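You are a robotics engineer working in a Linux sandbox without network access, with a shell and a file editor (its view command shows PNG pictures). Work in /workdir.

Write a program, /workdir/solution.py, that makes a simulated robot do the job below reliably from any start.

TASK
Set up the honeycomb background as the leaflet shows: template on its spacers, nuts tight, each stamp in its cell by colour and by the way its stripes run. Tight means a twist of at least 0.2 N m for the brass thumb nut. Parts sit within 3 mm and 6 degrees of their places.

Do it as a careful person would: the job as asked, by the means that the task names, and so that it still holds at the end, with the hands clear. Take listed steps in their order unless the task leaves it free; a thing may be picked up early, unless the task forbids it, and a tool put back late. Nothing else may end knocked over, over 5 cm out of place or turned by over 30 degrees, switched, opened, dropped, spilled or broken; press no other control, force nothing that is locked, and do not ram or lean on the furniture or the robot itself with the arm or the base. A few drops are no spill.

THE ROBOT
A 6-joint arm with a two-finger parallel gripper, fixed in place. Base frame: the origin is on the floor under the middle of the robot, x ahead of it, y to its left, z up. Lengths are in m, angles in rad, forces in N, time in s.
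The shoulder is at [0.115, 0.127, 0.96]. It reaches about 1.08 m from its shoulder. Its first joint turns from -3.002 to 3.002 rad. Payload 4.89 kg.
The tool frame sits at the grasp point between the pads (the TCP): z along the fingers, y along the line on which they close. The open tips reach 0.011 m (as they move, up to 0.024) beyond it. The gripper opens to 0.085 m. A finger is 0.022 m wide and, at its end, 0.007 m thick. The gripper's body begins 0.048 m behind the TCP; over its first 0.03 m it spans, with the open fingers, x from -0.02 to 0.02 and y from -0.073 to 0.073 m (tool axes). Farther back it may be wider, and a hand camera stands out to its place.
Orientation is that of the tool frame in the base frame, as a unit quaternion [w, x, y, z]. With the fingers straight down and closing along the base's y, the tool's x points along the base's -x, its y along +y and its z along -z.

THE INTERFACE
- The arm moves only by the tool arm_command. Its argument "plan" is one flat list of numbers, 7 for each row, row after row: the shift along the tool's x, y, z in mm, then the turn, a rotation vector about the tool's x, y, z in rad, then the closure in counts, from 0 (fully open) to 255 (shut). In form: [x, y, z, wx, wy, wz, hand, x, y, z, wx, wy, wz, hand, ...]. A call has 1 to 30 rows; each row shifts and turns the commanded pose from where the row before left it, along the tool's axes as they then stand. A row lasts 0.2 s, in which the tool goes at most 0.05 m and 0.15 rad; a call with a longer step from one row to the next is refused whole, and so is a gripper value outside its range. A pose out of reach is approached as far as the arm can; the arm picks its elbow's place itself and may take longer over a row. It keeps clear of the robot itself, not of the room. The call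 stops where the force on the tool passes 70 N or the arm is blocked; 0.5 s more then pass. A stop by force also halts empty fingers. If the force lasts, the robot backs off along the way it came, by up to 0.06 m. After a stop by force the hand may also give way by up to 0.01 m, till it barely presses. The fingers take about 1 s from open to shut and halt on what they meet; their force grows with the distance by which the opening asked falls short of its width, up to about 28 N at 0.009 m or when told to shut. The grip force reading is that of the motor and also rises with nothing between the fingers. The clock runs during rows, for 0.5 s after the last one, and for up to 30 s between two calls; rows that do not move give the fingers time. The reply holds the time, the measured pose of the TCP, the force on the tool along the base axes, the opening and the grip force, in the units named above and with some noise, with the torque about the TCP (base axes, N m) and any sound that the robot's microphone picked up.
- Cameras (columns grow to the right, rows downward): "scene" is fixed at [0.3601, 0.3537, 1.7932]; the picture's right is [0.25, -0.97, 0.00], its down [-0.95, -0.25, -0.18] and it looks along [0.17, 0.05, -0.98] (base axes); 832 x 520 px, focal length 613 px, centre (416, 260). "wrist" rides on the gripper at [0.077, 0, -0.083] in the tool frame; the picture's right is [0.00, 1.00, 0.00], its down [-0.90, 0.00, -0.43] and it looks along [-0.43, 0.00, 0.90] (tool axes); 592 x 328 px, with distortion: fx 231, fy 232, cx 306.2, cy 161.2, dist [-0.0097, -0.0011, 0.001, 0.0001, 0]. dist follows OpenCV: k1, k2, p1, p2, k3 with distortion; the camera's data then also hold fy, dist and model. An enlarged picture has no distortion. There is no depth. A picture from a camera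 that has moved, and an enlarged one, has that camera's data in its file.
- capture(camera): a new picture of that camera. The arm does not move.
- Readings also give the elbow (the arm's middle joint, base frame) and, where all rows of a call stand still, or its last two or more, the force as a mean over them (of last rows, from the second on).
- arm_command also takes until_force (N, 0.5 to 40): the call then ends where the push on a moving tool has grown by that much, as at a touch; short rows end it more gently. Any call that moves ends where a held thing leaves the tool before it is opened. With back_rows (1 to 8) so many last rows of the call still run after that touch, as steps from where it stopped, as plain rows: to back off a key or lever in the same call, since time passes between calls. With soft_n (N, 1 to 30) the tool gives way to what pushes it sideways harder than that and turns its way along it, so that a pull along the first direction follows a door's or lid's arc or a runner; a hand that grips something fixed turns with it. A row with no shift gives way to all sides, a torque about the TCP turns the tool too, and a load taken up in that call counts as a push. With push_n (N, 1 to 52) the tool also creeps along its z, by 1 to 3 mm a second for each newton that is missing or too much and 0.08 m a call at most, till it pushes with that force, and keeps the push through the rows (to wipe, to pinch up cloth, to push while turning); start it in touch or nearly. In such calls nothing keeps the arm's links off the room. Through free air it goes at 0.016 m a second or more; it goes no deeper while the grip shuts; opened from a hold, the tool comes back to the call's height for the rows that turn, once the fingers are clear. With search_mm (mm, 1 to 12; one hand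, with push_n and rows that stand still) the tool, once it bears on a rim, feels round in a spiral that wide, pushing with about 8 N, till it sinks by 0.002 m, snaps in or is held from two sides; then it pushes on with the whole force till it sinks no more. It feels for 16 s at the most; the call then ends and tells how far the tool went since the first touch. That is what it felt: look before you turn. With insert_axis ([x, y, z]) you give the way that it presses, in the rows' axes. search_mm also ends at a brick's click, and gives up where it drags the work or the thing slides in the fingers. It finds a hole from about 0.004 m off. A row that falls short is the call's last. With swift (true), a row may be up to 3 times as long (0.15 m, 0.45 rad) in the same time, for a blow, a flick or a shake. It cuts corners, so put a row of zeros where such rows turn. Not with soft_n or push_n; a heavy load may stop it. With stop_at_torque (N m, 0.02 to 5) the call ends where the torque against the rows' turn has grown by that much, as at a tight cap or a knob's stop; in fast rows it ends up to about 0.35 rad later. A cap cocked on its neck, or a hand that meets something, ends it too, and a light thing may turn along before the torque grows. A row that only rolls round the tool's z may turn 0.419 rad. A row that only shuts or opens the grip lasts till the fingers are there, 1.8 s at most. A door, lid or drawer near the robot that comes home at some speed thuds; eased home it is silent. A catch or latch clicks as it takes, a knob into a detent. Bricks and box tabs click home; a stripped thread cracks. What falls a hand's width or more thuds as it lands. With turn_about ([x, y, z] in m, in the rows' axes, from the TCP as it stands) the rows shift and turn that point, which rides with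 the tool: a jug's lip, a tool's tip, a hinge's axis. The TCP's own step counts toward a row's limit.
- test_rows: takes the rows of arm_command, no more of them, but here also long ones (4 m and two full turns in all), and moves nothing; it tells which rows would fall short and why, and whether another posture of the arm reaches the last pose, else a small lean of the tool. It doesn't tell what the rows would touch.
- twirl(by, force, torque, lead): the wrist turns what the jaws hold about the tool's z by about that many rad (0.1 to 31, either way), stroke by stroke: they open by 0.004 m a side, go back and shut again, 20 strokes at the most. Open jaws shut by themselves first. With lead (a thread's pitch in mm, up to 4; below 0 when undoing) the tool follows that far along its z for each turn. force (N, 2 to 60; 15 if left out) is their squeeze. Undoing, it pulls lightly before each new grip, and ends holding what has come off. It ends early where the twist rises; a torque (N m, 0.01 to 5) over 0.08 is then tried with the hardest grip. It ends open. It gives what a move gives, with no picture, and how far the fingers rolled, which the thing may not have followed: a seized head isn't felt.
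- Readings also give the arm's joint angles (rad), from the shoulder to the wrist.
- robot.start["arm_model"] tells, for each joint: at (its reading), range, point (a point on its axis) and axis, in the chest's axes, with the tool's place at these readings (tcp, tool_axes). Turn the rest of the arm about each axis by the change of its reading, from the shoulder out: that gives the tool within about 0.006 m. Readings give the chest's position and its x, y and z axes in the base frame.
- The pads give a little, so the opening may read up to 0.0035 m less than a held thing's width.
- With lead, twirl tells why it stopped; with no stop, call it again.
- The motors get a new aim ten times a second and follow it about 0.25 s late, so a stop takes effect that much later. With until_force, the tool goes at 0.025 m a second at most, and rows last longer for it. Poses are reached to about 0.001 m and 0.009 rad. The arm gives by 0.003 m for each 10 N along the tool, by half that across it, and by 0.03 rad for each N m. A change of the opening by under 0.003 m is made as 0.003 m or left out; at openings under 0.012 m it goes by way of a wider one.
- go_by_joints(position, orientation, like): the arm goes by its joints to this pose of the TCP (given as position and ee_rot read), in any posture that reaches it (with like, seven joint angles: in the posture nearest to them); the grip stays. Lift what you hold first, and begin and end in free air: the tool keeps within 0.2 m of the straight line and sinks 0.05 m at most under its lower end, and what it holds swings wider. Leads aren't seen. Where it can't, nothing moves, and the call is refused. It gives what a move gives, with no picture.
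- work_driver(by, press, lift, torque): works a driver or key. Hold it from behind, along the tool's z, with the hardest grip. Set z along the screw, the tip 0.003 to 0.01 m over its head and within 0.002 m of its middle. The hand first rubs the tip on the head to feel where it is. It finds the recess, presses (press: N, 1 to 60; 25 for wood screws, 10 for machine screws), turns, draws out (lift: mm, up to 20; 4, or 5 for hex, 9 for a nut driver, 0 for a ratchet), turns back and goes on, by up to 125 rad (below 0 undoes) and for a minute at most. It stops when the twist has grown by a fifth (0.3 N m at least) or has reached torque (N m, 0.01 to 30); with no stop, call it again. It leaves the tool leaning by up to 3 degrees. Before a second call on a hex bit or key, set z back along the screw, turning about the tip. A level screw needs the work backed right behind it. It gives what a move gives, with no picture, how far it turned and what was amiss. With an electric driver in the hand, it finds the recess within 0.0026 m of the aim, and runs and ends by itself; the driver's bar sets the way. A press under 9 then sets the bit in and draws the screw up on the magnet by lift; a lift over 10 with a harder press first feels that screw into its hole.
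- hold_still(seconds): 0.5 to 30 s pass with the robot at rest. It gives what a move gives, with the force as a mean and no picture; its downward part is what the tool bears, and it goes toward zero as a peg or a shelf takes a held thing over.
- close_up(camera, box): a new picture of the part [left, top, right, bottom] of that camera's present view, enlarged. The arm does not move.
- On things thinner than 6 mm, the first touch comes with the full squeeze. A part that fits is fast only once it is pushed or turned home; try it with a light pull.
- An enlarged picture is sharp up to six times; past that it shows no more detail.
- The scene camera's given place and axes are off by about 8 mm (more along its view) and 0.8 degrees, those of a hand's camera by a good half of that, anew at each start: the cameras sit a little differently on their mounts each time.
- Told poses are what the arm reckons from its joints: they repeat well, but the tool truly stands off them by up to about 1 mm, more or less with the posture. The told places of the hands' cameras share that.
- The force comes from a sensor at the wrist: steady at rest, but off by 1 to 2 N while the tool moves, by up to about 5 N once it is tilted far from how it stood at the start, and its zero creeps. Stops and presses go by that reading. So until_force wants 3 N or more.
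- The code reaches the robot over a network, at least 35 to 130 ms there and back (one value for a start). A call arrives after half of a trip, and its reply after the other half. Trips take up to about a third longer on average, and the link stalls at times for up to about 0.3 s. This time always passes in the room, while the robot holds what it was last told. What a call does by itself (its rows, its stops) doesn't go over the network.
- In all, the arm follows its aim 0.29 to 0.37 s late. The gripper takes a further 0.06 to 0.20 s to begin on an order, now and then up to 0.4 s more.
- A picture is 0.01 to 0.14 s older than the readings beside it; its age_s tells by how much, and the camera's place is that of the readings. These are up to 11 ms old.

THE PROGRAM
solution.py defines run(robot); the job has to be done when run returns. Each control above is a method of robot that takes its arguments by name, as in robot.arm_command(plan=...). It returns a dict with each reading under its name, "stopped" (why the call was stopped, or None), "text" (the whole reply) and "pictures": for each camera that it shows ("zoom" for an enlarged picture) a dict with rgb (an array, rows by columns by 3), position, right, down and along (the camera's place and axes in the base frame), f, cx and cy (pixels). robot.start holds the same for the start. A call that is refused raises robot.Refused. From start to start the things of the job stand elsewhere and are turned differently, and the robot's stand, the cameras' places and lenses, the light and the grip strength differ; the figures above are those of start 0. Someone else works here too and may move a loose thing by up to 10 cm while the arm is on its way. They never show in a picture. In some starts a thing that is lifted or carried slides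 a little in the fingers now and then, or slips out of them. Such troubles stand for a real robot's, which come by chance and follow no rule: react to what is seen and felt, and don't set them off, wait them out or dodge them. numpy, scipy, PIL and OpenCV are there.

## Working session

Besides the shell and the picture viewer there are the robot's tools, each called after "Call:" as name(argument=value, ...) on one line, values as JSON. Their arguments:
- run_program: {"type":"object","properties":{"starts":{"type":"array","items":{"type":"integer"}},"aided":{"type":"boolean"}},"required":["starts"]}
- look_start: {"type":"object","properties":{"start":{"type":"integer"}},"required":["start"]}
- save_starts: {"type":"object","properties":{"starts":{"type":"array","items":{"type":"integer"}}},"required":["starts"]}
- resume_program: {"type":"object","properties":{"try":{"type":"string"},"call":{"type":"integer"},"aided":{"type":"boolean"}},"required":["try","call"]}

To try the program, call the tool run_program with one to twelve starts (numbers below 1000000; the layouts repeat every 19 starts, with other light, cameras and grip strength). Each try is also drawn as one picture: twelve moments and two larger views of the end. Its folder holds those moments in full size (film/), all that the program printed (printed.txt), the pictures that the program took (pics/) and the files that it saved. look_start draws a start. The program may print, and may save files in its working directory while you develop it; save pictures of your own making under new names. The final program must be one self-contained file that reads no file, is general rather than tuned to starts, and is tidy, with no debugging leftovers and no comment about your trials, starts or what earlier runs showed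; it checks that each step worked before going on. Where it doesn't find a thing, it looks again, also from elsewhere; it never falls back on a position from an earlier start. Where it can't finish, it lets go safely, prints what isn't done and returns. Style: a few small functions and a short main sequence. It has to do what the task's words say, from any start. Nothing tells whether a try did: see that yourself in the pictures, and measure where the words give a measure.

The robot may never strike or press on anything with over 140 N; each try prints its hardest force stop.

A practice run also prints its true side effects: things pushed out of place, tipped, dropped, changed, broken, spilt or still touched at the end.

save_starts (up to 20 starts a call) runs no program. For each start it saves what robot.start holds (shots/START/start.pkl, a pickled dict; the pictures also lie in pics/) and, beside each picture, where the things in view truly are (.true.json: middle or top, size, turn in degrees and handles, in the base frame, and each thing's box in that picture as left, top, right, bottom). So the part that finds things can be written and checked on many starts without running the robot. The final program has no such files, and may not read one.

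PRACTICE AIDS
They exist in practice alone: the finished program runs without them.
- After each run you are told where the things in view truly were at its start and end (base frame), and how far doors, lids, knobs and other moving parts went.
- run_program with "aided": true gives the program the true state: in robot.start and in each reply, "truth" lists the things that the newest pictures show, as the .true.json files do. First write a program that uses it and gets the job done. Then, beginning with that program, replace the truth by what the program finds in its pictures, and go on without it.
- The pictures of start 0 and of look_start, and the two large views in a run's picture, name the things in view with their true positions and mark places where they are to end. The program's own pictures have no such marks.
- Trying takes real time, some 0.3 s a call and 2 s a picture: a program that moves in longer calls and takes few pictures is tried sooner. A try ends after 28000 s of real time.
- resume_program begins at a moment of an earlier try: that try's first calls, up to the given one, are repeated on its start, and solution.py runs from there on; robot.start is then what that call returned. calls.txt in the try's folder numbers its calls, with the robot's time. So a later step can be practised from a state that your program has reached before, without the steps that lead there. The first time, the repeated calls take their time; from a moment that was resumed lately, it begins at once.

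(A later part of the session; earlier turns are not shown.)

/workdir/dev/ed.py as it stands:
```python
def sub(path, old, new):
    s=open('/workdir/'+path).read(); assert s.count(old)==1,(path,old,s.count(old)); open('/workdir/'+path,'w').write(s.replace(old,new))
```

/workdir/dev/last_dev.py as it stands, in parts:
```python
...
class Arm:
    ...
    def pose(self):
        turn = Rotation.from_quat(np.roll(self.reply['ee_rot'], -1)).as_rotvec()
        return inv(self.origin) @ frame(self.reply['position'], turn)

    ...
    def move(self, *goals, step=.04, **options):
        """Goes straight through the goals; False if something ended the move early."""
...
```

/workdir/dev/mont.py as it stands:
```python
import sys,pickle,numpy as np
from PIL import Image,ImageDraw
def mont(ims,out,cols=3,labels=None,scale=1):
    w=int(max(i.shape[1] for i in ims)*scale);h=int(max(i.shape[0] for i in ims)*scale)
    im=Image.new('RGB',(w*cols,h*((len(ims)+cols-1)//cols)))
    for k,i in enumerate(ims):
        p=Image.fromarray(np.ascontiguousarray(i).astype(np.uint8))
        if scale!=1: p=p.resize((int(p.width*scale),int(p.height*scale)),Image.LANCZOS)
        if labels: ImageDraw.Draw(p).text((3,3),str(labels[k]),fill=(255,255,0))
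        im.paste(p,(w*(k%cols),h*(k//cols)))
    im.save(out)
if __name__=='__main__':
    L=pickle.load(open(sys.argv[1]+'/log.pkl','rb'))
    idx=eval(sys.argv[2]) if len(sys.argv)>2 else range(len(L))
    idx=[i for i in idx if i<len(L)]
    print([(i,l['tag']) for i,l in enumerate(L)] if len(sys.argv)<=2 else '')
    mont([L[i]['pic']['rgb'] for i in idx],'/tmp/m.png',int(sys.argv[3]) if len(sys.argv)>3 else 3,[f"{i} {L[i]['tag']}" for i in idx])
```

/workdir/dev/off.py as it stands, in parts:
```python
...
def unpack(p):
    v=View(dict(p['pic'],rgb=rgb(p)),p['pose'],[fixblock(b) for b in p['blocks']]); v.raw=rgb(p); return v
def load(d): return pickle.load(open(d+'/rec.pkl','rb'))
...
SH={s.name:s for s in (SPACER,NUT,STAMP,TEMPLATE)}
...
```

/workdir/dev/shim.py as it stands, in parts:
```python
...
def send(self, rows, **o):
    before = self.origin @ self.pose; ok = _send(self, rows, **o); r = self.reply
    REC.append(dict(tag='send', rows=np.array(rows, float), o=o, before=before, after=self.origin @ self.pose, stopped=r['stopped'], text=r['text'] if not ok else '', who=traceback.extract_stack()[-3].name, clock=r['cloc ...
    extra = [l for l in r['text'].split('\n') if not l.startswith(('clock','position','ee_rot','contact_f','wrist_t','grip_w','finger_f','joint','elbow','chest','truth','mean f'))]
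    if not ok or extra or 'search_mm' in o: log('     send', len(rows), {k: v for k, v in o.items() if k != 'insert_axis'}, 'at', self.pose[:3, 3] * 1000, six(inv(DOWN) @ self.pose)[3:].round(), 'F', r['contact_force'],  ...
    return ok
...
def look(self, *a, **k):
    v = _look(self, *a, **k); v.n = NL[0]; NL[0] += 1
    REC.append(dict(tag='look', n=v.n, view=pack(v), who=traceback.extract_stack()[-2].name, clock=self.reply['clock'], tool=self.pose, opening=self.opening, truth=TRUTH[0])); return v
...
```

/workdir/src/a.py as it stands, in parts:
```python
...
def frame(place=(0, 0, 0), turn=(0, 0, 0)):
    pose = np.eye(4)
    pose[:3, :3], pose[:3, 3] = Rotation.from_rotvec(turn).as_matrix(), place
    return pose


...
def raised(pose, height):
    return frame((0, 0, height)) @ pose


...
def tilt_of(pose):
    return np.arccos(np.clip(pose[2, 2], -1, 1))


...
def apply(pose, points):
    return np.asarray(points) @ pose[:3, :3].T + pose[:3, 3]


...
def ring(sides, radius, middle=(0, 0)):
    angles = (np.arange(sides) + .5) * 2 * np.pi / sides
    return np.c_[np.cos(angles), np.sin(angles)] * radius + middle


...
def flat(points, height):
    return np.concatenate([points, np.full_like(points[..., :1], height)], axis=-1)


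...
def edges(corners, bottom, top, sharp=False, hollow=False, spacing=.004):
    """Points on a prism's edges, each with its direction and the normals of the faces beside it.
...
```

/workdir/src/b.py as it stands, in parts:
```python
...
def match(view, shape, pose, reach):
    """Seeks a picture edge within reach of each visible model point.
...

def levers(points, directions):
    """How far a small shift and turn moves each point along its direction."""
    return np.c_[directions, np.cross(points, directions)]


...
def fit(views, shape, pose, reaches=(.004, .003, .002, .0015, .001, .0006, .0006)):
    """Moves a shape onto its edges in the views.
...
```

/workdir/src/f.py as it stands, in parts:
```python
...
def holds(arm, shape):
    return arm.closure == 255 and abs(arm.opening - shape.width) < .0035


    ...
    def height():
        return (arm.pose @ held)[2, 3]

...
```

```bash
cd /workdir; cat src/f.py src/g.py; cat dev/shim.py dev/drops.py dev/notwirl.py
```

```text
# ---------------------------------------------------------------- handling parts

def hand_points(shape):
    """Points on the hand: its fingers, open and shut on the shape, its body and its camera."""
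    half, tip, points = shape.width / 2, tip_reach(shape.width), []
    for back, out, side in product((0, .015, .03, .05), (.1, .55, 1), (1, -1)):
        points += [(x, side * (half + out * (.013 + .38 * back)), tip - back)
                   for x in np.linspace(-.011, .011, 3 if back else 7)]
    points += product((-.022, .022), np.linspace(-.06, .06, 7), [-.048])
    points += product((.06, .1), (-.04, -.015, .015, .04), (-.06, -.1))
    return np.vstack([points] + [flat(ring(12, .042), z) for z in (-.08, -.11, -.14)])


def all_points(shape, held):
    return np.vstack([hand_points(shape), apply(held, shape.edges[:, 0])])


def lean_of(pose):
    """How far a tool leans about its closing line; its camera hangs low at angles below zero."""
    return np.arctan2(pose[2, 0], -pose[2, 2])


def strain(arm, tool, points, relief):
    """How awkward a pose of the hand is: leaning, turned, or close to other things."""
    lean = lean_of(tool)
    if not (-.63 < lean < 1.07 and abs(tool[2, 1]) < .6 and arm.reaches(tool) and arm.reaches(at_height(tool, .1))):
        return np.inf
    crowded = np.mean(clearances(relief, apply(tool, points)) < 0)
    turn = abs(np.arctan2(-tool[1, 1], -tool[0, 1]))
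    return max(lean, -1.6 * lean) ** 2 + 3 * tool[2, 1] ** 2 + .1 * turn + 4 * crowded ** .7


def grasp_sites(shape, pose):
    """Where a part can be gripped, each place with the part's pose; a spacer has no wrong side up."""
    if shape is TEMPLATE:
        return [(pose, frame((x, 0, shape.grasp), (0, 0, spin))) for x in (0, .04, -.04) for spin in (0, np.pi)]
    ways = [pose, pose @ frame((0, 0, .0102), (np.pi, 0, 0))] if shape is SPACER else [pose]
    return [(way, frame((0, 0, shape.grasp), (0, 0, np.arctan2(-way[2, 0], way[2, 1]) + spin)))
            for way in ways for spin in np.radians(range(0, 360, 15))]


def plan_grasp(arm, shape, pose, relief, whim):
    """The best pose of the tool on a part, and the part's pose in the tool; a whim varies the choice."""
    points, plans = hand_points(shape), []
    for (way, site), lean in product(grasp_sites(shape, pose), np.radians(range(-180, 180, 5))):
        tool = way @ site @ DOWN @ pitched(lean) @ frame((0, 0, shape.depth - tip_reach(shape.width)))
        lift = max(0, .0015 - clearances(arm.relief, apply(tool, points)).min())
        if lift * -tool[2, 2] < shape.depth and lift < .01:
            tool = raised(tool, lift)
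            detour = 1.5 * abs(lean) if abs(lean) < SLIGHT else 1.5 + 4 * max(0, lean - 1.05, -.61 - lean) ** 2
            cost = strain(arm, tool, points, relief) + detour + 100 * lift + 20 * abs(site[0, 3])
            plans.append((cost + whim * CHANCE.random(), tool, inv(tool) @ way))
    cost, tool, held = min(plans, key=lambda plan: plan[0], default=(np.inf, None, None))
    if cost == np.inf:
        raise Missed
    return tool, held


def holds(arm, shape):
    return arm.closure == 255 and abs(arm.opening - shape.width) < .0035


def pick(arm, shape, tool, held):
    """Grips a part, after a last look that it still lies where it was seen."""
    pose = tool @ held
    arm.travel(tool @ frame((0, 0, -.05)))
    again, share = fit([arm.look(pose[:3, 3], .04 + shape.size * .7)], shape, pose)
    if share < .35 or norm((inv(pose) @ again)[:3, 3]) > .004:
        raise Missed
    arm.open_to(shape.width + .012)
    arm.move(tool, step=.005, until_force=6)
    if norm((inv(tool) @ arm.pose)[:3, 3]) > .003:
        raise Missed
    arm.open_to(0)
    if not holds(arm, shape):
        raise Missed


def carry(arm, shape, held, relief, *goals):
    """Brings the held part through the goals, low over the table and rising over what stands on the way."""
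    way, points, tops = [arm.pose], all_points(shape, held), maximum_filter(relief, 9)
    for start, end in pairwise(way + [goal @ inv(held) for goal in goals]):
        count = int(max(norm((end - start)[:3, 3]) / .02, norm(turn_of(inv(start) @ end)) / .12)) + 1
        way += [between(start, end, (i + 1) / count) for i in range(count)]
    heights = maximum_filter1d([pose[2, 3] + .008 - clearances(tops, apply(pose, points)).min() for pose in way], 5)
    lifted = [at_height(pose, height) for pose, height in zip(way, heights)]
    for poses in (lifted[:1], lifted[1:], way[-1:]):
        arm.move(*poses, step=.025)
        if not holds(arm, shape):
            arm.near = arm.pose[:3, 3]
            raise Missed


def let_go(arm):
    """Opens the fingers a little and draws them back."""
    if arm.closure == 255:
        arm.open_to(arm.opening + .01)
    arm.move(arm.pose @ frame((0, 0, -.03)), step=.01)


def set_down(arm, shape, held, relief):
    """Stands the held part on a bare piece of the mat, as upright as the hand can turn it."""
    room = cv2.distanceTransform(np.uint8(relief == BOARD_MIDDLE[2]), cv2.DIST_L2, 3) * .002
    worth = np.minimum(room, .035 + shape.size / 2) - .05 * norm(FIELD - arm.pose[:3, 3], axis=2)
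    spot, points = FIELD.reshape(-1, 3)[worth.argmax()], all_points(shape, held)
    tools = [frame(spot - apply(turn, held[:3, 3])) @ turn
             for turn in (spun(spin) @ DOWN @ pitched(lean)
                          for spin in np.arange(-2, 2.1, .25) for lean in np.radians(range(-35, 61, 5)))]
    tools = [raised(tool, .003 - clearances(arm.relief, apply(tool, points)).min()) for tool in tools]
    tool = min(tools, key=lambda tool: strain(arm, tool, hand_points(shape), relief) + 4 * tilt_of(tool @ held)
               + 50 * (tool @ held)[2, 3])
    carry(arm, shape, held, relief, raised(tool, .01) @ held)
    arm.move(raised(tool, -.004), step=.004, until_force=4)
    arm.near = spot
    let_go(arm)


def measure_grip(arm, shape, held):
    """The part's pose in the tool as the hand camera sees it; it may have slid there."""
    pose = arm.pose @ held
    view = arm.look(apply(pose, (0, 0, shape.heart)), .03 + shape.size * .7)
    pose, share = best_pose([view], shape, pose, tumbled=False)
    if share < .35:
        raise Missed
    return inv(arm.pose) @ pose


def lower(arm, shape, held, seat):
    """Lowers the part from just above its seat, feeling for the way in. True once it is well in."""
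    def height():
        return (arm.pose @ held)[2, 3]

    arm.move(seat @ inv(held), step=.004, until_force=5)
    if height() > shape.entry - .003 and holds(arm, shape):
        arm.send([[0] * 6] * 2, push_n=6, search_mm=3, insert_axis=(-arm.pose[2, :3]).tolist())
    for _ in range(3):
        if shape is not NUT and seat[2, 3] + .002 < height() < shape.entry - .002:
            arm.move(raised(arm.pose, seat[2, 3] - height()), step=.004, until_force=7)
    return height() < shape.entry - .003


def insert(arm, shape, held, relief, seat, folds):
    """Takes the held part to its seat and lets go of it there; small parts come from the front."""
    seat = min((seat @ spun(2 * np.pi * i / folds) for i in range(folds)),
               key=lambda pose: strain(arm, pose @ inv(held), hand_points(shape), arm.relief))
    above = at_height(seat, shape.entry + .012)
    detour = [frame((x - seat[0, 3], -.125 - seat[1, 3], 0)) @ above
              for x in (np.clip(arm.pose[0, 3], -.15, .15), seat[0, 3]) if shape is not TEMPLATE]
    carry(arm, shape, held, relief, *detour, above)
    arm.near = seat[:3, 3]
    for _ in range(3):
        held = measure_grip(arm, shape, held)
        arm.move(at_height(seat, shape.entry + .006) @ inv(held), step=.005, until_force=6)
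        if lower(arm, shape, held, seat) or not holds(arm, shape):
            return let_go(arm)
        arm.move(raised(arm.pose, .012), step=.005)
    raise Missed


def seated(arm, shape, colour, seat):
    """The part's pose if close views show it in its seat, else None."""
    views = stereo(arm, shape, apply(seat, (0, 0, shape.heart)))
    pose, share = fit(views, shape, seat)
    off = inv(seat) @ pose
    if shape is STAMP:
        shown, heading = label_of(views, pose)
        if shown != colour or colour == 'teal' and heading:
            return None
    return pose if share > .4 and norm(off[:3, 3]) < .0025 and tilt_of(off) < .07 else None


def tighten(arm, seat):
    """Turns the nut down its stud until the twist is well over what is asked, on two grips in a row."""
    tool = frame(seat[:3, 3] + (0, 0, .004 + NUT.grasp - NUT.depth + tip_reach(NUT.width))) @ DOWN
    arm.travel(raised(tool, .04))
    arm.open_to(NUT.width + .012)
    tight = 0
    for _ in range(9):
        arm.move(tool, step=.005, until_force=6)
        arm.reply = arm.robot.twirl(by=20, torque=.35, lead=1.25)
        tight = tight + 1 if 'torque' in str(arm.reply['stopped']) else 0
        if tight == 2:
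            return let_go(arm)
    raise Unfinished('a thumb nut does not get tight')


def bring(arm, shape, colour, seat, whim):
    """One go at finding a part and taking it to its seat. One that lies too askew for that is only stood up."""
    pose, views = find(arm, shape, colour)
    arm.near = arm.source = pose[:3, 3]
    if shape is NUT and norm((pose - seat)[:2, 3]) < .003:
        return
    relief = relief_around(arm, views, shape, pose)
    tool, held = plan_grasp(arm, shape, pose, relief, whim)
    try:
        pick(arm, shape, tool, held)
        if tilt_of(DOWN @ held) < SLIGHT:
            insert(arm, shape, held, relief, seat, 2 if colour == 'teal' else shape.folds)
    finally:
        if holds(arm, shape):
            set_down(arm, shape, held, relief)


def install(arm, shape, colour, seat):
    """Seats a part, beginning again after any mishap, and notes that it is there."""
    for count in range(16):
        try:
            bring(arm, shape, colour, seat, .05 * count)
        except Missed:
            let_go(arm)
        if norm((arm.near - seat[:3, 3])[:2]) > .01:
            continue
        if shape is NUT and seated(arm, NUT, colour, raised(seat, .008)) is not None:
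            tighten(arm, seat)
        pose = seated(arm, shape, colour, seat)
        if pose is not None:
            for corners, top in shape.cover:
                arm.note(apply(pose, flat(corners, 0))[:, :2], seat[2, 3] + top)
            arm.near = arm.source
            return
    raise Unfinished(f'the {colour} {shape.name} does not go into its place')


# ---------------------------------------------------------------- the job

def survey_workplace(arm):
    locate_board(arm)
    locate_paper(arm)
    arm.note(rectangle(BOARD) + BOARD_MIDDLE[:2], BOARD_MIDDLE[2])
    arm.note(rectangle(PLATFORM), 0)
    for x in STUDS:
        arm.note(ring(12, .0045, (x, 0)), STUD_HEIGHT + .001)


def set_stamps(arm, labels):
    template = seated(arm, TEMPLATE, 'pink', frame((0, 0, .01)))
    if template is None:
        raise Unfinished('the template is not in its place')
    middle = frame(template[:3, 3] * (1, 1, 0), turn_of(template) * (0, 0, 1))
    for cell, (colour, heading) in zip(CELLS, labels):
        install(arm, STAMP, colour, middle @ frame((*cell, 0)) @ spun(heading))


def run(robot):
    arm, to_do = Arm(robot), ['spacers', 'template', 'nuts', 'stamps']
    try:
        survey_workplace(arm)
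        labels = read_leaflet(arm)
        for x in STUDS:
            install(arm, SPACER, 'white', frame((x, 0, 0)))
        to_do.remove('spacers')
        install(arm, TEMPLATE, 'pink', frame((0, 0, .01)))
        to_do.remove('template')
        for x in STUDS:
            install(arm, NUT, 'gold', frame((x, 0, .018)))
        to_do.remove('nuts')
        set_stamps(arm, labels)
    except (Unfinished, robot.Refused) as reason:
        print(f'Not done: {", ".join(to_do)} ({reason}).')
        let_go(arm)
    arm.move(at_height(arm.pose, .2))


# ---- dev shim
import pickle, time, traceback
np.set_printoptions(precision=1, suppress=True, linewidth=200)
REC = []
_f = None
ARM = [None]
def log(*a):
    global _f
    if _f is None: _f = open('log.txt', 'w')
    print(f"[{ARM[0].reply['clock']:6.1f}]" if ARM[0] else '', *a, file=_f, flush=True)
def six(T): return np.r_[T[:3, 3], turn_of(T)] * 1000
def things(r, name=''): return [t for t in r.get('truth', []) if name in t['name']]
_View_init = View.__init__
def _vi(self, picture, pose, blocks=()):
    _View_init(self, picture, pose, blocks); self.raw = picture
View.__init__ = _vi
def pack(v): return dict(pic={k: x for k, x in v.raw.items() if k != 'rgb'}, png=cv2.imencode('.png', v.raw['rgb'])[1], pose=v.pose.copy(), blocks=v.blocks)
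_ainit = Arm.__init__
def _ai(self, robot):
    ARM[0] = self; _ainit(self, robot)
Arm.__init__ = _ai
_send = Arm.send
def send(self, rows, **o):
    before = self.origin @ self.pose; ok = _send(self, rows, **o); r = self.reply
    REC.append(dict(tag='send', rows=np.array(rows, float), o=o, before=before, after=self.origin @ self.pose, stopped=r['stopped'], text=r['text'] if not ok else '', who=traceback.extract_stack()[-3].name, clock=r['clock']))
    extra = [l for l in r['text'].split('\n') if not l.startswith(('clock','position','ee_rot','contact_f','wrist_t','grip_w','finger_f','joint','elbow','chest','truth','mean f'))]
    if not ok or extra or 'search_mm' in o: log('     send', len(rows), {k: v for k, v in o.items() if k != 'insert_axis'}, 'at', self.pose[:3, 3] * 1000, six(inv(DOWN) @ self.pose)[3:].round(), 'F', r['contact_force'], 'w', r['grip_width'], (r['stopped'] or '')[:70], [e[:150] for e in extra if not e.startswith('stopped')])
    return ok
Arm.send = send
_look = Arm.look
NL = [0]; TRUTH = [None]
def look(self, *a, **k):
    v = _look(self, *a, **k); v.n = NL[0]; NL[0] += 1
    REC.append(dict(tag='look', n=v.n, view=pack(v), who=traceback.extract_stack()[-2].name, clock=self.reply['clock'], tool=self.pose, opening=self.opening, truth=TRUTH[0])); return v
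Arm.look = look
def wrap(name, show, before=None):
    f = globals()[name]
    def g(*a, **k):
        if before: log(name, '>', before(*a, **k))
        try: r = f(*a, **k)
        except Missed:
            log('  MISSED in', name, 'line', traceback.extract_tb(sys.exc_info()[2])[-1].lineno, 'w', ARM[0].opening); raise
        if show: log('  ' + name, show(r, *a, **k))
        return r
    globals()[name] = g
import sys
_fit = fit
def fit(views, shape, pose, *a):
    r = _fit(views, shape, pose, *a); who = sys._getframe(1).f_code.co_name
    if who != 'best_pose':
        log('   fit', who, [v.n for v in views], round(r[1], 2), 'off', six(inv(pose) @ r[0]), 'at', r[0][:3, 3] * 1000); REC.append(dict(tag='fit', who=who, ns=[v.n for v in views], shape=shape.name, start=pose, pose=r[0], share=r[1]))
    return r
def _bp(r, views, shape, start, tumbled):
    REC.append(dict(tag='fit', who='best', ns=[v.n for v in views], shape=shape.name, start=start, pose=r[0], share=r[1]))
    return f"{[v.n for v in views]} {r[1]:.2f} at {r[0][:3, 3] * 1000} tilt {np.degrees(tilt_of(r[0])):.1f}" + ('' if tumbled else f" off {six(inv(start) @ r[0])}")
wrap('best_pose', _bp)
wrap('calibrate', lambda r, v: f"{six(r[0])} {six(r[1])} {r[2]:.2f}")
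wrap('read_leaflet', lambda r, a: [(c, round(np.degrees(h))) for c, h in r])
wrap('survey', lambda r, arm, shape, colour, x, spin: f"{r[0].n} x {x} spin {spin} " + ' '.join(f'{d:.1f}@({a*1000:.0f},{b*1000:.0f})' for d, a, b, c in r[1][:4]))
wrap('inspect', lambda r, *a: r is not None)
def _ra(r, arm, views, shape, pose):
    REC.append(dict(tag='relief', ns=[v.n for v in views], relief=np.int8(r.clip(-.1,.12)*1000), pose=pose, shape=shape.name)); return ''
_rel = relief_around
def relief_around(*a):
    r = _rel(*a); _ra(r, *a); return r
wrap('plan_grasp', lambda r, *a: f"tool {r[0][:3, 3] * 1000} {six(inv(DOWN) @ r[0])[3:].round()} held {r[1][:3, 3] * 1000} lean {np.degrees(tilt_of(DOWN @ r[1])):.0f}")
wrap('pick', lambda r, arm, shape, tool, held: f"w {arm.opening} err {six(inv(tool) @ arm.pose)}")
wrap('lower', lambda r, arm, shape, held, seat: f"{r} foot {(arm.pose @ held)[:3, 3] * 1000 - seat[:3, 3] * 1000}")
wrap('seated', lambda r, *a: r is not None)
for _n in ('carry', 'measure_grip', 'insert', 'tighten'): wrap(_n, None)
wrap('set_down', lambda r, arm, *a: f"near {arm.near * 1000}", lambda *a: '')
wrap('install', None, lambda arm, shape, colour, seat: f"===== {colour} {shape.name} {seat[:3, 3] * 1000}")
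class Spy:
    def __init__(self, robot): self._r = robot
    def __getattr__(self, k): return getattr(self._r, k)
    def close_up(self, **k):
        r = self._r.close_up(**k); TRUTH[0] = r.get('truth'); return r
    def twirl(self, **k):
        r = self._r.twirl(**k); log('     twirl', k, r['stopped'], r['contact_force'], r['wrist_torque'], r['position'], r['grip_width'], [l[:200] for l in r['text'].split('\n') if 'roll' in l or 'sound' in l]); return r
_run = run
def run(robot):
    try: _run(Spy(robot))
    except Exception: log(traceback.format_exc()); raise
    finally:
        a = ARM[0]; log('end')
        REC.append(dict(tag='state', origin=a.origin, camera_error=a.camera_error, mount=a.mount, things=things(robot.start)))
        pickle.dump(REC, open('rec.pkl', 'wb'))
_send2 = Arm.send
RNG = [None]; ENDED = []
def send2(self, rows, **o):
    if self.reply['clock'] > 1300 and not ENDED: ENDED.append(1); raise Unfinished('dev time limit')
    if RNG[0] is None: RNG[0] = np.random.default_rng(int(self.robot.start['pictures']['scene']['rgb'].sum()))
    if self.closure == 255 and DROPS[0] < 1 and any(f.name == 'carry' for f in traceback.extract_stack()):
        p = self.pose
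        for k, row in enumerate(rows[:-1]):
            p = p @ frame(np.array(row[:3]) / 1000, row[3:])
            over = (abs(p[:2, 3]) < (.13, .09)).all()
            if RNG[0].random() < (H_OVER if over else H_ELSE):
                DROPS[0] += 1
                wide = int((.0852 - self.opening - .012) / .0003335)
                rr = (list(rows) + [[0] * 6] * 4)[:max(k - 2, 0) + 4][:30]
                plan = [float(v) for i, row in enumerate(rr) for v in (*row, 255 if i < k - 2 else wide)]
                self.reply = self.robot.arm_command(plan=plan)
                log('  DROP at', p[:3, 3] * 1000)
                self.reply = self.robot.arm_command(plan=[0, 0, -15, 0, 0, 0, wide, 0, 0, 0, 0, 0, 0, wide])
                self.reply = self.robot.arm_command(plan=[0, 0, 0, 0, 0, 0, 255])
                return False
    return _send2(self, rows, **o)
Arm.send = send2
H_OVER, H_ELSE = .045, .01
_install = install
def install(arm, shape, colour, seat):
    DROPS[0] = 0
    return _install(arm, shape, colour, raised(seat, .008) if shape is NUT else seat)
DROPS = [0]
```

Call:
resume_program(try="020_start191", call=113, aided=true)

```text
start 191: the program ran to its end; ended at 197 s after 6 calls; force stops 0; side effects: none; picture: runs/021_start191/film.png
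truly, at the start (base frame, m): honeycomb template middle [0.346, 0.792, 0.761], turned -45.0 degrees; white spacer middle [0.13, 0.714, 0.754], turned -99.0 degrees; white spacer middle [0.198, 0.646, 0.754], turned 71.0 degrees; gold hexagon stamp middle [0.661, 0.463, 0.774], turned -40.0 degrees; copper hexagon stamp middle [0.711, 0.513, 0.774], turned -54.0 degrees; striped hexagon stamp middle [0.631, 0.337, 0.774], turned -150.0 degrees; copper hexagon stamp middle [0.73, 0.411, 0.774], turned 122.0 degrees; gold hexagon stamp middle [0.764, 0.46, 0.774], turned -49.0 degrees; gold hexagon stamp middle [0.762, 0.213, 0.765], turned 91.0 degrees; copper hexagon stamp middle [0.767, 0.357, 0.774], turned -54.0 degrees; striped hexagon stamp middle [0.83, 0.39, 0.774], turned -66.0 degrees; copper hexagon stamp middle [0.545, 0.381, 0.774], turned -54.0 degrees; gold hexagon stamp middle [0.612, 0.414, 0.774], turned -49.0 degrees; brass thumb nut middle [0.274, 0.612, 0.757], turned 165.0 degrees; brass thumb nut middle [0.363, 0.513, 0.757], turned -162.0 degrees; green project board middle [0.502, 0.573, 0.748], turned -45.0 degrees
truly, at the end (base frame, m): honeycomb template middle [0.533, 0.605, 0.774], turned -45.0 degrees; gold hexagon stamp middle [0.661, 0.463, 0.774], turned -40.0 degrees; copper hexagon stamp middle [0.711, 0.513, 0.774], turned -54.0 degrees; striped hexagon stamp middle [0.631, 0.337, 0.774], turned -150.0 degrees; copper hexagon stamp middle [0.73, 0.411, 0.774], turned 122.0 degrees; gold hexagon stamp middle [0.764, 0.46, 0.774], turned -49.0 degrees; gold hexagon stamp middle [0.762, 0.213, 0.765], turned 91.0 degrees; copper hexagon stamp middle [0.767, 0.357, 0.774], turned -54.0 degrees; striped hexagon stamp middle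 [0.83, 0.39, 0.774], turned -66.0 degrees; copper hexagon stamp middle [0.545, 0.381, 0.774], turned -54.0 degrees; gold hexagon stamp middle [0.612, 0.414, 0.774], turned -49.0 degrees; brass thumb nut middle [0.274, 0.612, 0.757], turned 165.0 degrees; brass thumb nut middle [0.363, 0.513, 0.757], turned -162.0 degrees; stamp platform middle [0.534, 0.605, 0.77], turned -45.0 degrees; green project board middle [0.502, 0.573, 0.748], turned -45.0 degrees; honeycomb leaflet middle [0.757, 0.774, 0.873], turned -50.0 degrees
start [533.6, 605.1, 795.3] [-0.2, 0.3, 1.9] [-0.06, -0.06, 0.04] stopped in row 8: the force on the tool changed by as much a
y [533.9, 605.0, 793.3] [-0.1, 0.9, 2.5] [-0.24, -0.1, 0.07] None
x [533.5, 605.4, 791.0] [-0.6, -0.5, 5.9] [-0.17, -0.2, 0.07] None
yaw [533.3, 605.2, 791.0] [-0.5, -1.1, 5.5] [-0.09, -0.05, 0.18] None
search [533.5, 603.9, 791.0] [0.3, 0.7, 1.7] [0.02, 0.09, -0.05] stopped in row 2: it sank and bears again, or is held from t
```

```bash
cd /workdir; cat dev/off.py dev/ed.py dev/t_insp2.py dev/show.py dev/summ.py dev/win.sh dev/lg.sh
```

```text
import sys,pickle,glob,types,importlib.util
sys.path.insert(0,'/workdir/dev')
from mont import mont
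exec(''.join(open(f).read() for f in sorted(glob.glob('/workdir/src/*.py'))))
np.set_printoptions(precision=2,suppress=True,linewidth=170)
def six(T): return np.r_[T[:3, 3], turn_of(T)] * 1000
def rgb(p): return cv2.imdecode(p['png'],1)
def unpack(p):
    v=View(dict(p['pic'],rgb=rgb(p)),p['pose'],[fixblock(b) for b in p['blocks']]); v.raw=rgb(p); return v
def load(d): return pickle.load(open(d+'/rec.pkl','rb'))
def proj(v,P):
    s=apply(inv(v.pose),P); return s[...,:2]/s[...,2:]*v.focal+v.centre
def draw(v,shape,T,crop=None):
    im=v.raw.copy(); P,N,d,c=match(v,shape,T,.0006)
    for u,dd,cc in zip(proj(v,apply(T,P)),d,c):
        good=cc*np.exp(-(dd/.0004)**2)>.5
        cv2.circle(im,tuple(np.round(u*16).astype(int).tolist()),16,(0,0,255) if good else (255,0,0),-1,cv2.LINE_AA,4)
    if crop: im=im[:,296-crop:296+crop]
    return im

def fixblock(b):
    return np.vstack([b,-b[2]-(0,0,0,.12)]) if len(b)==5 else b
KIND={'honeycomb template':('pink',TEMPLATE),'white spacer':('white',SPACER),'brass thumb nut':('gold',NUT),'gold hexagon stamp':('gold',STAMP),'copper hexagon stamp':('copper',STAMP),'striped hexagon stamp':('teal',STAMP)}

def fake(origin=np.eye(4)):
    a=Arm.__new__(Arm); a.origin=origin; a.relief=TABLE_HEIGHT + 4 * np.maximum(FIELD[..., 1] - .14, 0); a.blocks=[]; a.near=np.zeros(3)
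    a.note(rectangle(BOARD) + BOARD_MIDDLE[:2], BOARD_MIDDLE[2]); a.note(rectangle(PLATFORM), 0)
    for x in STUDS: a.note(ring(12, .0045, (x, 0)), STUD_HEIGHT + .001)
    return a
FAKE=fake()
SH={s.name:s for s in (SPACER,NUT,STAMP,TEMPLATE)}
def overlay(v,S,T,k=2,half=None):
    im=cv2.resize(v.raw,None,fx=k,fy=k,interpolation=cv2.INTER_CUBIC); P,N,dd,cc=match(v,S,T,.0006)
    for u,a,b in zip(proj(v,apply(T,P)),dd,cc): cv2.circle(im,tuple(((u+.5)*k).astype(int).tolist()),1,(0,0,255) if b*np.exp(-(a/.0004)**2)>.5 else (255,0,0),-1)
    if half:
        c=(proj(v,apply(T,(0,0,S.heart)))*k).astype(int); im=np.pad(im,((2000,2000),(2000,2000),(0,0)))[2000+c[1]-half:2000+c[1]+half,2000+c[0]-half:2000+c[0]+half]
    return im
def sub(path, old, new):
    s=open('/workdir/'+path).read(); assert s.count(old)==1,(path,old,s.count(old)); open('/workdir/'+path,'w').write(s.replace(old,new))
exec(open('/workdir/dev/off.py').read())
import time
def arm_at(R,view):
    arm=fake(R[-1]['origin'])
    for b in view.blocks[2+len(arm.blocks):]:
        inside=(FIELD@b[:-2,:3].T+b[:-2,3]<.001).all(-1); arm.relief[inside]=np.maximum(arm.relief[inside],-b[-2,3]+.0015); arm.blocks.append(b)
    return arm
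if __name__=='__main__':
  R=load('runs/'+sys.argv[1]); L={r['n']:r for r in R if r['tag']=='look'}
  colour,S=sys.argv[2],SH[sys.argv[3]]; ims=[]
  for n in eval(sys.argv[4]):
    if L[n]['who']=='survey':
        v=unpack(L[n]['view']); arm=arm_at(R,v); arm.near=np.array(eval(sys.argv[5]))/1000; arm.surveys={}; arm.open_to=arm.point_at=lambda *a,**k:0; arm.look=lambda:v
        print(n,' '.join(f'{d:.1f}@({a*1000:.0f},{b*1000:.0f})' for d,a,b,c in survey(arm,S,colour,round(L[n]['tool'][0,3],2),0)[1][:6])); continue
    views=[unpack(L[k]['view']) for k in (n,n+1)]; arm=arm_at(R,views[0])
    spot=apply(L[n]['tool'],(0,0,.11))
    t=time.time(); p=inspect(arm,views,S,colour,spot); print(n,round(time.time()-t), None if p is None else (p[:3,3]*1000, round(np.degrees(tilt_of(p))), round(fit(views,S,p)[1],2)))
    if p is not None:
        ims+=[overlay(v,S,p,1.5,130) for v in views]
        try: tool,held=plan_grasp(arm,S,p,arm.relief,0); print('   ',tool[:3,3]*1000, round(np.degrees(lean_of(tool))), tool[2,1].round(2), held[:3,3]*1000, round(np.degrees(tilt_of(DOWN@held))))
        except Missed: print('    no grasp')
  if ims: mont(ims,'/tmp/m.png',4,['']*len(ims),1)
exec(open('/workdir/dev/off.py').read())
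R=load(sys.argv[1]); L={r['n']:r for r in R if r['tag']=='look'}; ims=[];lab=[]
F={}
for r in R:
    if r['tag']=='fit':
        for n in r['ns']: F[n]=r
k=float(sys.argv[4]) if len(sys.argv)>4 else 1
for n in eval(sys.argv[2]):
    v=unpack(L[n]['view']); im=v.raw
    if n in F and len(sys.argv)<=5: im=overlay(v,SH[F[n]['shape']],F[n]['pose'],1)
    ims.append(im); lab.append(f"{n} {L[n]['who']} {L[n]['clock']}"+(f" {F[n]['share']:.2f}" if n in F else ''))
mont(ims,'/tmp/m.png',int(sys.argv[3]) if len(sys.argv)>3 else 2,lab,k)
import sys,re,glob,collections
# per run: the installs that took long, with counts of the events
for d in sorted(glob.glob(f'/workdir/runs/{sys.argv[1]}*')):
    t=open(d+'/log.txt').read(); parts=re.split(r'(?=\[ *[\d.]+\] install >)',t)[1:]; out=[]
    end=float(re.findall(r'\[ *([\d.]+)\]',t)[-1]); T=[float(re.match(r'\[ *([\d.]+)',p)[1]) for p in parts]+[end]
    lim=float(sys.argv[2]) if len(sys.argv)>2 else 100
    for i,p in enumerate(parts):
        dur=T[i+1]-T[i]; name=re.search(r'===== (\w+ \w+)',p)[1]
        if dur>lim+(200 if 'twirl' in p else 0):
            ev={k:len(re.findall(v,p)) for k,v in dict(drop='DROP',slip='MISSED in carry',pg='MISSED in plan',pick='MISSED in pick',grip='MISSED in measure',noinsp='inspect False',surv='survey',setd='set_down >',low='lower False',unseat='seated False').items()}
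            ev['slip']-=ev['drop']
            out.append(f"   {T[i]:.0f}+{dur:.0f} {name}: "+' '.join(f'{k}{v}' for k,v in ev.items() if v))
    print(d.split('/')[-1],f'end {end:.0f} drops',t.count('DROP'),'slips',t.count('MISSED in carry')-t.count('DROP'),'parts',len(parts)); print('\n'.join(out)) if out else 0
#!/bin/bash
# log window: run t0 t1 [exclude-regex]
awk -v a=$2 -v b=$3 '{s=$0; gsub(/^\[ */,"",s); t=s+0; if (t>=a && t<=b) print}' /workdir/runs/$1/log.txt | grep -v "   inspect True\|MISSED in insert\|set_down >\|${4:-zzzz}" | sed -e 's/  */ /g; s/\[ /[/g; s/stopped in row/row/; s/the force on the tool changed.*//; s/best_pose/bp/; s/plan_grasp/pg/' | cut -c1-${5:-135}
#!/bin/bash
# condensed log
grep -v "fit seated\|   seated True\|   inspect True\|fit pick\|twirl\|  pick w\|lower True\|plan_grasp.*lean 0$\|MISSED in insert\|best_pose.* off \|set_down >" runs/$1/log.txt | sed -e 's/  */ /g; s/stopped in row/row/; s/the force on the tool changed.*//; s/best_pose/bp/; s/plan_grasp/pg/' | cut -c1-${3:-130} | sed -n "${2:-1,200}p"
```

```bash
cd /workdir; cat > dev/t_last.py <<'E'
exec(open('/workdir/dev/off.py').read())
rng=np.random.default_rng(1); pos=[];neg=[]
def meas(v,S,colour,p):
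    q,sh=fit([v],S,p); P,N,d,c=match(v,S,q,.0006)
    body=apply(q,.8*S.edges[:,0]+(0,0,.2*S.heart))
    return sh,np.mean(c*np.exp(-(d/.0004)**2)) if len(c) else 0,norm((inv(p)@q)[:3,3])*1000,norm((p-q)[:3,:3]@(0,0,S.heart)+(p-q)[:3,3])*1000
for d in sorted(glob.glob('runs/0[12][0789]*')):
    if not glob.glob(d+'/rec.pkl'): continue
    R=load(d); L={r['n']:r for r in R if r['tag']=='look'}
    for r in R:
        if r['tag']=='fit' and r['who']=='pick':
            v=unpack(L[r['ns'][0]]['view']); S=SH[r['shape']]
            m=meas(v,S,None,r['start']); pos.append((d[5:],r['ns'][0],S.name,round(np.degrees(tilt_of(r['start']))),m))
            for _ in range(3):
                a=rng.uniform(0,6.28); s=rng.uniform(.008,.03)
                neg.append((S.name,s,meas(v,S,None,frame((s*np.cos(a),s*np.sin(a),0))@r['start'])))
for p in pos:
    if p[4][0]<.4 or p[4][2]>3: print(p[:4],np.array(p[4]))
print(len(pos))
for n in SH:
    A=np.array([x[2] for x in neg if x[0]==n]); B=np.array([x[4] for x in pos if x[2]==n])
    ok=A[:,3]<4
    print(n,'neg',len(A),'stay',ok.sum(),'share',np.sort(A[ok,0])[-5:],'mean',np.sort(A[ok,1])[-8:],'| pos mean',np.sort(B[:,1])[:8])
E
OMP_NUM_THREADS=1 python dev/t_last.py
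```

```text
('019_start10', 93, 'stamp', 20) [0.3  0.42 6.15 3.79]
('020_start190', 65, 'thumb nut', 0) [0.14 0.15 5.88 6.26]
('020_start190', 193, 'stamp', 89) [0.22 0.64 1.32 0.98]
('020_start190', 198, 'stamp', 89) [0.24 0.65 1.12 1.49]
('020_start190', 206, 'stamp', 89) [0.2  0.66 0.94 0.9 ]
('020_start190', 214, 'stamp', 89) [0.21 0.65 1.47 1.11]
('020_start190', 219, 'stamp', 89) [0.17 0.62 1.31 1.22]
('020_start190', 224, 'stamp', 89) [0.29 0.73 0.99 1.04]
('020_start190', 229, 'stamp', 89) [0.32 0.72 0.86 0.89]
('020_start190', 234, 'stamp', 89) [0.28 0.6  1.01 1.2 ]
('020_start190', 239, 'stamp', 89) [0.18 0.64 1.06 1.08]
('020_start191', 89, 'thumb nut', 179) [0.12 0.17 7.14 7.5 ]
('020_start191', 103, 'thumb nut', 179) [0.62 0.67 7.71 7.93]
('020_start191', 155, 'thumb nut', 179) [0.63 0.67 7.72 7.98]
('020_start191', 159, 'thumb nut', 179) [0.39 0.74 1.45 1.25]
('020_start194', 46, 'thumb nut', 46) [0.66 0.85 3.19 3.17]
('020_start194', 164, 'stamp', 90) [0.32 0.77 0.29 0.38]
('020_start194', 171, 'stamp', 90) [0.33 0.78 0.75 1.06]
('020_start194', 176, 'stamp', 90) [0.32 0.78 0.33 0.11]
('020_start194', 181, 'stamp', 90) [0.33 0.78 0.1  0.39]
('020_start196', 183, 'stamp', 89) [0.35 0.68 0.92 0.68]
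('020_start196', 191, 'stamp', 89) [0.34 0.71 0.18 0.36]
('020_start196', 199, 'stamp', 89) [0.35 0.68 0.52 0.58]
('020_start196', 207, 'stamp', 89) [0.28 0.66 0.47 0.46]
('020_start196', 215, 'stamp', 89) [0.31 0.65 0.63 0.34]
('020_start196', 223, 'stamp', 89) [0.33 0.64 1.17 0.46]
('020_start196', 231, 'stamp', 89) [0.32 0.67 0.98 0.82]
('020_start196', 239, 'stamp', 89) [0.36 0.69 0.46 0.48]
('020_start198', 186, 'stamp', 88) [0.29 0.66 0.3  0.56]
('020_start198', 191, 'stamp', 88) [0.32 0.66 0.64 0.49]
('020_start202', 44, 'thumb nut', 53) [0.38 0.87 1.74 1.77]
('020_start202', 74, 'stamp', 0) [ 0.17  0.29 15.71 15.09]
('020_start203', 139, 'stamp', 135) [0.12 0.58 0.53 0.64]
('020_start203', 143, 'stamp', 135) [0.11 0.58 0.38 0.6 ]
('020_start203', 147, 'stamp', 135) [0.11 0.59 0.25 0.55]
('020_start203', 154, 'stamp', 135) [0.12 0.59 0.25 0.4 ]
('020_start203', 167, 'stamp', 135) [0.13 0.58 0.79 0.71]
('020_start203', 174, 'stamp', 135) [0.11 0.62 0.42 0.43]
('020_start203', 181, 'stamp', 135) [0.11 0.57 0.62 0.31]
('020_start204', 104, 'stamp', 0) [0.13 0.15 6.93 4.43]
('020_start204', 151, 'stamp', 89) [0.39 0.69 1.01 0.9 ]
('020_start204', 180, 'stamp', 108) [0.15 0.76 0.38 0.95]
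('020_start204', 190, 'stamp', 108) [0.16 0.76 0.29 0.72]
('020_start204', 200, 'stamp', 108) [0.28 0.73 0.05 0.61]
('020_start204', 210, 'stamp', 107) [0.29 0.74 0.45 0.77]
('020_start204', 220, 'stamp', 108) [0.29 0.74 0.47 0.51]
('020_start204', 230, 'stamp', 108) [0.29 0.74 0.51 0.24]
('020_start204', 240, 'stamp', 108) [0.29 0.74 0.17 0.78]
('020_start204', 250, 'stamp', 108) [0.29 0.75 0.45 0.67]
363
spacer neg 162 stay 20 share [0.23 0.24 0.25 0.28 0.3 ] mean [0.27 0.27 0.3  0.31 0.32 0.32 0.34 0.36] | pos mean [0.77 0.78 0.82 0.88 0.89 0.9  0.9  0.92]
thumb nut neg 153 stay 17 share [0.26 0.26 0.26 0.32 0.32] mean [0.29 0.29 0.31 0.31 0.32 0.32 0.33 0.35] | pos mean [0.15 0.17 0.67 0.67 0.74 0.74 0.74 0.79]
stamp neg 702 stay 122 share [0.3  0.32 0.34 0.34 0.37] mean [0.32 0.32 0.33 0.36 0.36 0.38 0.39 0.42] | pos mean [0.15 0.29 0.42 0.57 0.58 0.58 0.58 0.59]
template neg 72 stay 57 share [0.21 0.22 0.22 0.23 0.25] mean [0.29 0.3  0.3  0.31 0.31 0.31 0.31 0.32] | pos mean [0.72 0.72 0.74 0.78 0.78 0.79 0.79 0.81]
```

```bash
cd /workdir; python - <<'E'
exec(open('dev/ed.py').read())
sub('src/b.py','''def levers(points, directions):''','''def agreement(view, shape, pose):
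    """The share of a shape's edges in sight that the view bears out."""
    _, _, offsets, clear = match(view, shape, pose, .0006)
    return clear @ np.exp(-(offsets / .0004) ** 2) / max(len(clear), 1)


def levers(points, directions):''')
sub('src/f.py','''    again, share = fit([arm.look(pose[:3, 3], .04 + shape.size * .7)], shape, pose)
    if share < .35 or norm((inv(pose) @ again)[:3, 3]) > .004:
''','''    view = arm.look(pose[:3, 3], .04 + shape.size * .7)
    again = fit([view], shape, pose)[0]
    if agreement(view, shape, again) < .47 or norm((inv(pose) @ again)[:3, 3]) > .004:
''')
sub('src/f.py','''    arm.move(seat @ inv(held), step=.004, until_force=5)
    if height() > shape.entry - .003 and holds(arm, shape):
        arm.send([[0] * 6] * 2, push_n=6, search_mm=3, insert_axis=(-arm.pose[2, :3]).tolist())
    for _ in range(3):
        if shape is not NUT and seat[2, 3] + .002 < height() < shape.entry - .002:
            arm.move(raised(arm.pose, seat[2, 3] - height()), step=.004, until_force=7)
''','''    downward = (-arm.pose[2, :3]).tolist()
    arm.move(seat @ inv(held), step=.004, until_force=5)
    if height() > shape.entry - .003 and holds(arm, shape):
        arm.send([[0] * 6] * 2, push_n=6, search_mm=3, insert_axis=downward)
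    for _ in range(3):
        if shape is not NUT and seat[2, 3] + .002 < height() < shape.entry - .002 and holds(arm, shape):
            wiggle = [frame(shift) @ arm.pose for shift in flat(ring(10, .0012), 0)]
            arm.move(*wiggle, arm.pose, push_n=5, insert_axis=downward)
''')
E
dev/win.sh 020_start191 300 620 "survey" 150 | head -70
```

```text
[302.9] pick w 0.0065 err [-0. 0.2 -1.1 -5.7 1.8 0.2]
[306.5] bp [57] 0.74 at [0.7 -0.4 41.5] tilt 1.2 off [-0.6 0.4 -1.7 -10.3 13.8 0.4]
[310.2] send 8 {'until_force': 5} at [-0.3 0.2 41.4] [-15. 5. -0.] F [0.7, 0.5, 1.5] w 0.0059 row 7: 
[311.4] send 4 {'until_force': 7} at [-0.3 0.2 41.4] [-15. 5. -0.] F [0.5, 0.7, 1.3] w 0.0059 row 3: 
[312.6] send 4 {'until_force': 7} at [-0.3 0.2 41.4] [-15. 5. -0.] F [0.7, 0.8, 1.4] w 0.0059 row 3: 
[313.8] send 4 {'until_force': 7} at [-0.3 0.2 41.4] [-15. 5. -0.] F [0.7, 0.8, 1.3] w 0.0059 row 3: 
[313.8] lower True foot [0. -0.3 8.8]
[320.4] fit seated [58, 59] 0.64 off [-0.2 -0.3 0.9 1.1 1.3 0.6] at [-0.2 -0.3 10.9]
[320.4] seated True
[320.4] install > ===== gold thumb nut [-100. 0. 26.]
[338.0] bp [64, 65] 0.74 at [-55.9 -186.1 -10.5] tilt 0.6
[338.0] pg tool [-55.7 -186.3 17.9] [-7. -7. -64.] held [0. 0. 28.4] lean 0
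[341.7] fit pick [66] 0.81 off [-0.3 0.6 0.7 10. 4.4 2.2] at [-55.6 -186.7 -9.8]
[348.0] pick w 0.0265 err [0.1 -0.4 0.6 5. 6. 2.4]
[354.3] bp [67] 0.91 at [-99. -1.2 44.7] tilt 1.1 off [-0.7 0.6 1.2 -5.4 19.6 -144.7]
[357.3] send 4 {'until_force': 5} at [-99.6 0.4 57.8] [-19. 3. -88.] F [0.0, 1.2, 0.6] w 0.0259 row 4: 
[363.4] send 2 {'push_n': 6, 'search_mm': 3} at [-100. -0.3 53.2] [-17. -11. -81.] F [0.1, 1.0, 1.9] w 0.0259 row 2: it sank and bears again, or is he
[363.4] lower True foot [0.3 -0.6 -0. ]
[370.0] fit seated [68, 69] 0.84 off [0.1 0.1 -8.8 11.1 6.7 -2.3] at [-99.9 0.1 25.2]
[370.0] seated False
[374.0] fit seated [70, 71] 0.79 off [0.2 0.3 -1.1 20.1 -1.4 8.1] at [-99.8 0.3 24.9]
[374.0] seated True
[374.0] install > ===== gold thumb nut [100. 0. 26.]
[383.0] bp [73, 74] 0.80 at [-188.8 -178.1 -10.9] tilt 0.7
[383.0] pg tool [-188.7 -178.4 17.5] [-4. -11. -120.] held [0. 0. 28.4] lean 0
[386.9] fit pick [75] 0.77 off [-0.8 -0.3 1. -6.7 10.2 18.1] at [-188.7 -179. -9.9]
[393.2] pick w 0.0267 err [-0. 0.1 -0.8 3.7 -8.1 -7.4]
[399.9] DROP at [100. -53.6 68.4]
[402.4] MISSED in carry line 792 w 0.0
[422.5] bp [80, 81] 0.56 at [101.9 -122.6 -16. ] tilt 1.3
[422.5] inspect False
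[443.8] bp [82, 83] 0.32 at [263.8 42.6 17.1] tilt 89.4
[443.8] inspect False
[466.6] bp [84, 85] 0.29 at [189. -97.4 17.1] tilt 87.1
[466.6] inspect False
[495.0] bp [87, 88] 0.56 at [102.1 -122.9 5.4] tilt 179.3
[495.0] pg tool [88.7 -115.8 12.1] [550. 941. -979.] held [1.8 -0.1 16.4] lean 120
[517.3] fit pick [89] 0.12 off [1.1 0.5 -7. 172. 53.1 14. ] at [100.9 -123.1 12.4]
[517.3] MISSED in pick line 770 w 0.0848
[537.7] bp [94, 95] 0.57 at [2.3 -128.1 -16.4] tilt 1.4
[537.7] inspect False
[549.5] bp [96, 97] 0.32 at [264.3 42.1 17.9] tilt 89.7
[549.5] inspect False
[574.4] bp [98, 99] 0.28 at [179.9 -78. 27.8] tilt 80.7
[574.4] inspect False
[602.0] bp [101, 102] 0.50 at [2.7 -128.5 5.3] tilt 179.3
[602.0] pg tool [-12.4 -127.8 12.1] [779. 833. -1375.] held [1.8 -0.1 16.5] lean 120
```

```bash
cd /workdir; dev/win.sh 020_start191 600 900 "survey" 150 | head -40; python dev/show.py runs/020_start191 "[101,102,103,159]" 2
```

```text
[602.0] bp [101, 102] 0.50 at [2.7 -128.5 5.3] tilt 179.3
[602.0] pg tool [-12.4 -127.8 12.1] [779. 833. -1375.] held [1.8 -0.1 16.5] lean 120
[625.3] fit pick [103] 0.62 off [3.7 1.1 6.7 -3.3 43. 31.5] at [6.5 -128.6 -1.4]
[625.3] MISSED in pick line 770 w 0.0848
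[636.8] bp [105, 106] 0.57 at [2.5 -128.3 -16. ] tilt 1.3
[636.8] inspect False
[650.0] bp [108, 109] 0.57 at [2.4 -128.4 -16.2] tilt 1.3
[650.0] inspect False
[662.6] bp [110, 111] 0.31 at [264.7 42.4 17.4] tilt 90.6
[662.6] inspect False
[693.4] bp [113, 114] 0.58 at [2.4 -128.2 -15.9] tilt 1.1
[693.4] inspect False
[725.2] bp [120, 121] 0.57 at [2.5 -128.5 -15.9] tilt 1.1
[725.2] inspect False
[731.8] bp [122, 123] 0.31 at [198.4 -78.3 3. ] tilt 15.6
[731.8] inspect False
[757.5] bp [124, 125] 0.29 at [193.4 -13.1 8.3] tilt 20.6
[757.5] inspect False
[787.7] bp [127, 128] 0.58 at [2.5 -128.4 -15.7] tilt 1.2
[787.7] inspect False
[796.8] bp [129, 130] 0.30 at [265. 42. 17.9] tilt 90.3
[796.8] inspect False
[821.8] bp [131, 132] 0.29 at [194.6 -84.5 7.1] tilt 23.0
[821.8] inspect False
[851.6] bp [134, 135] 0.60 at [2.6 -128.6 -15.7] tilt 1.0
[851.6] inspect False
[863.2] bp [137, 138] 0.24 at [432.5 -120.3 12.8] tilt 88.6
[863.2] inspect False
[887.4] bp [139, 140] 0.32 at [188.8 -97.8 17.9] tilt 90.5
[887.4] inspect False
```

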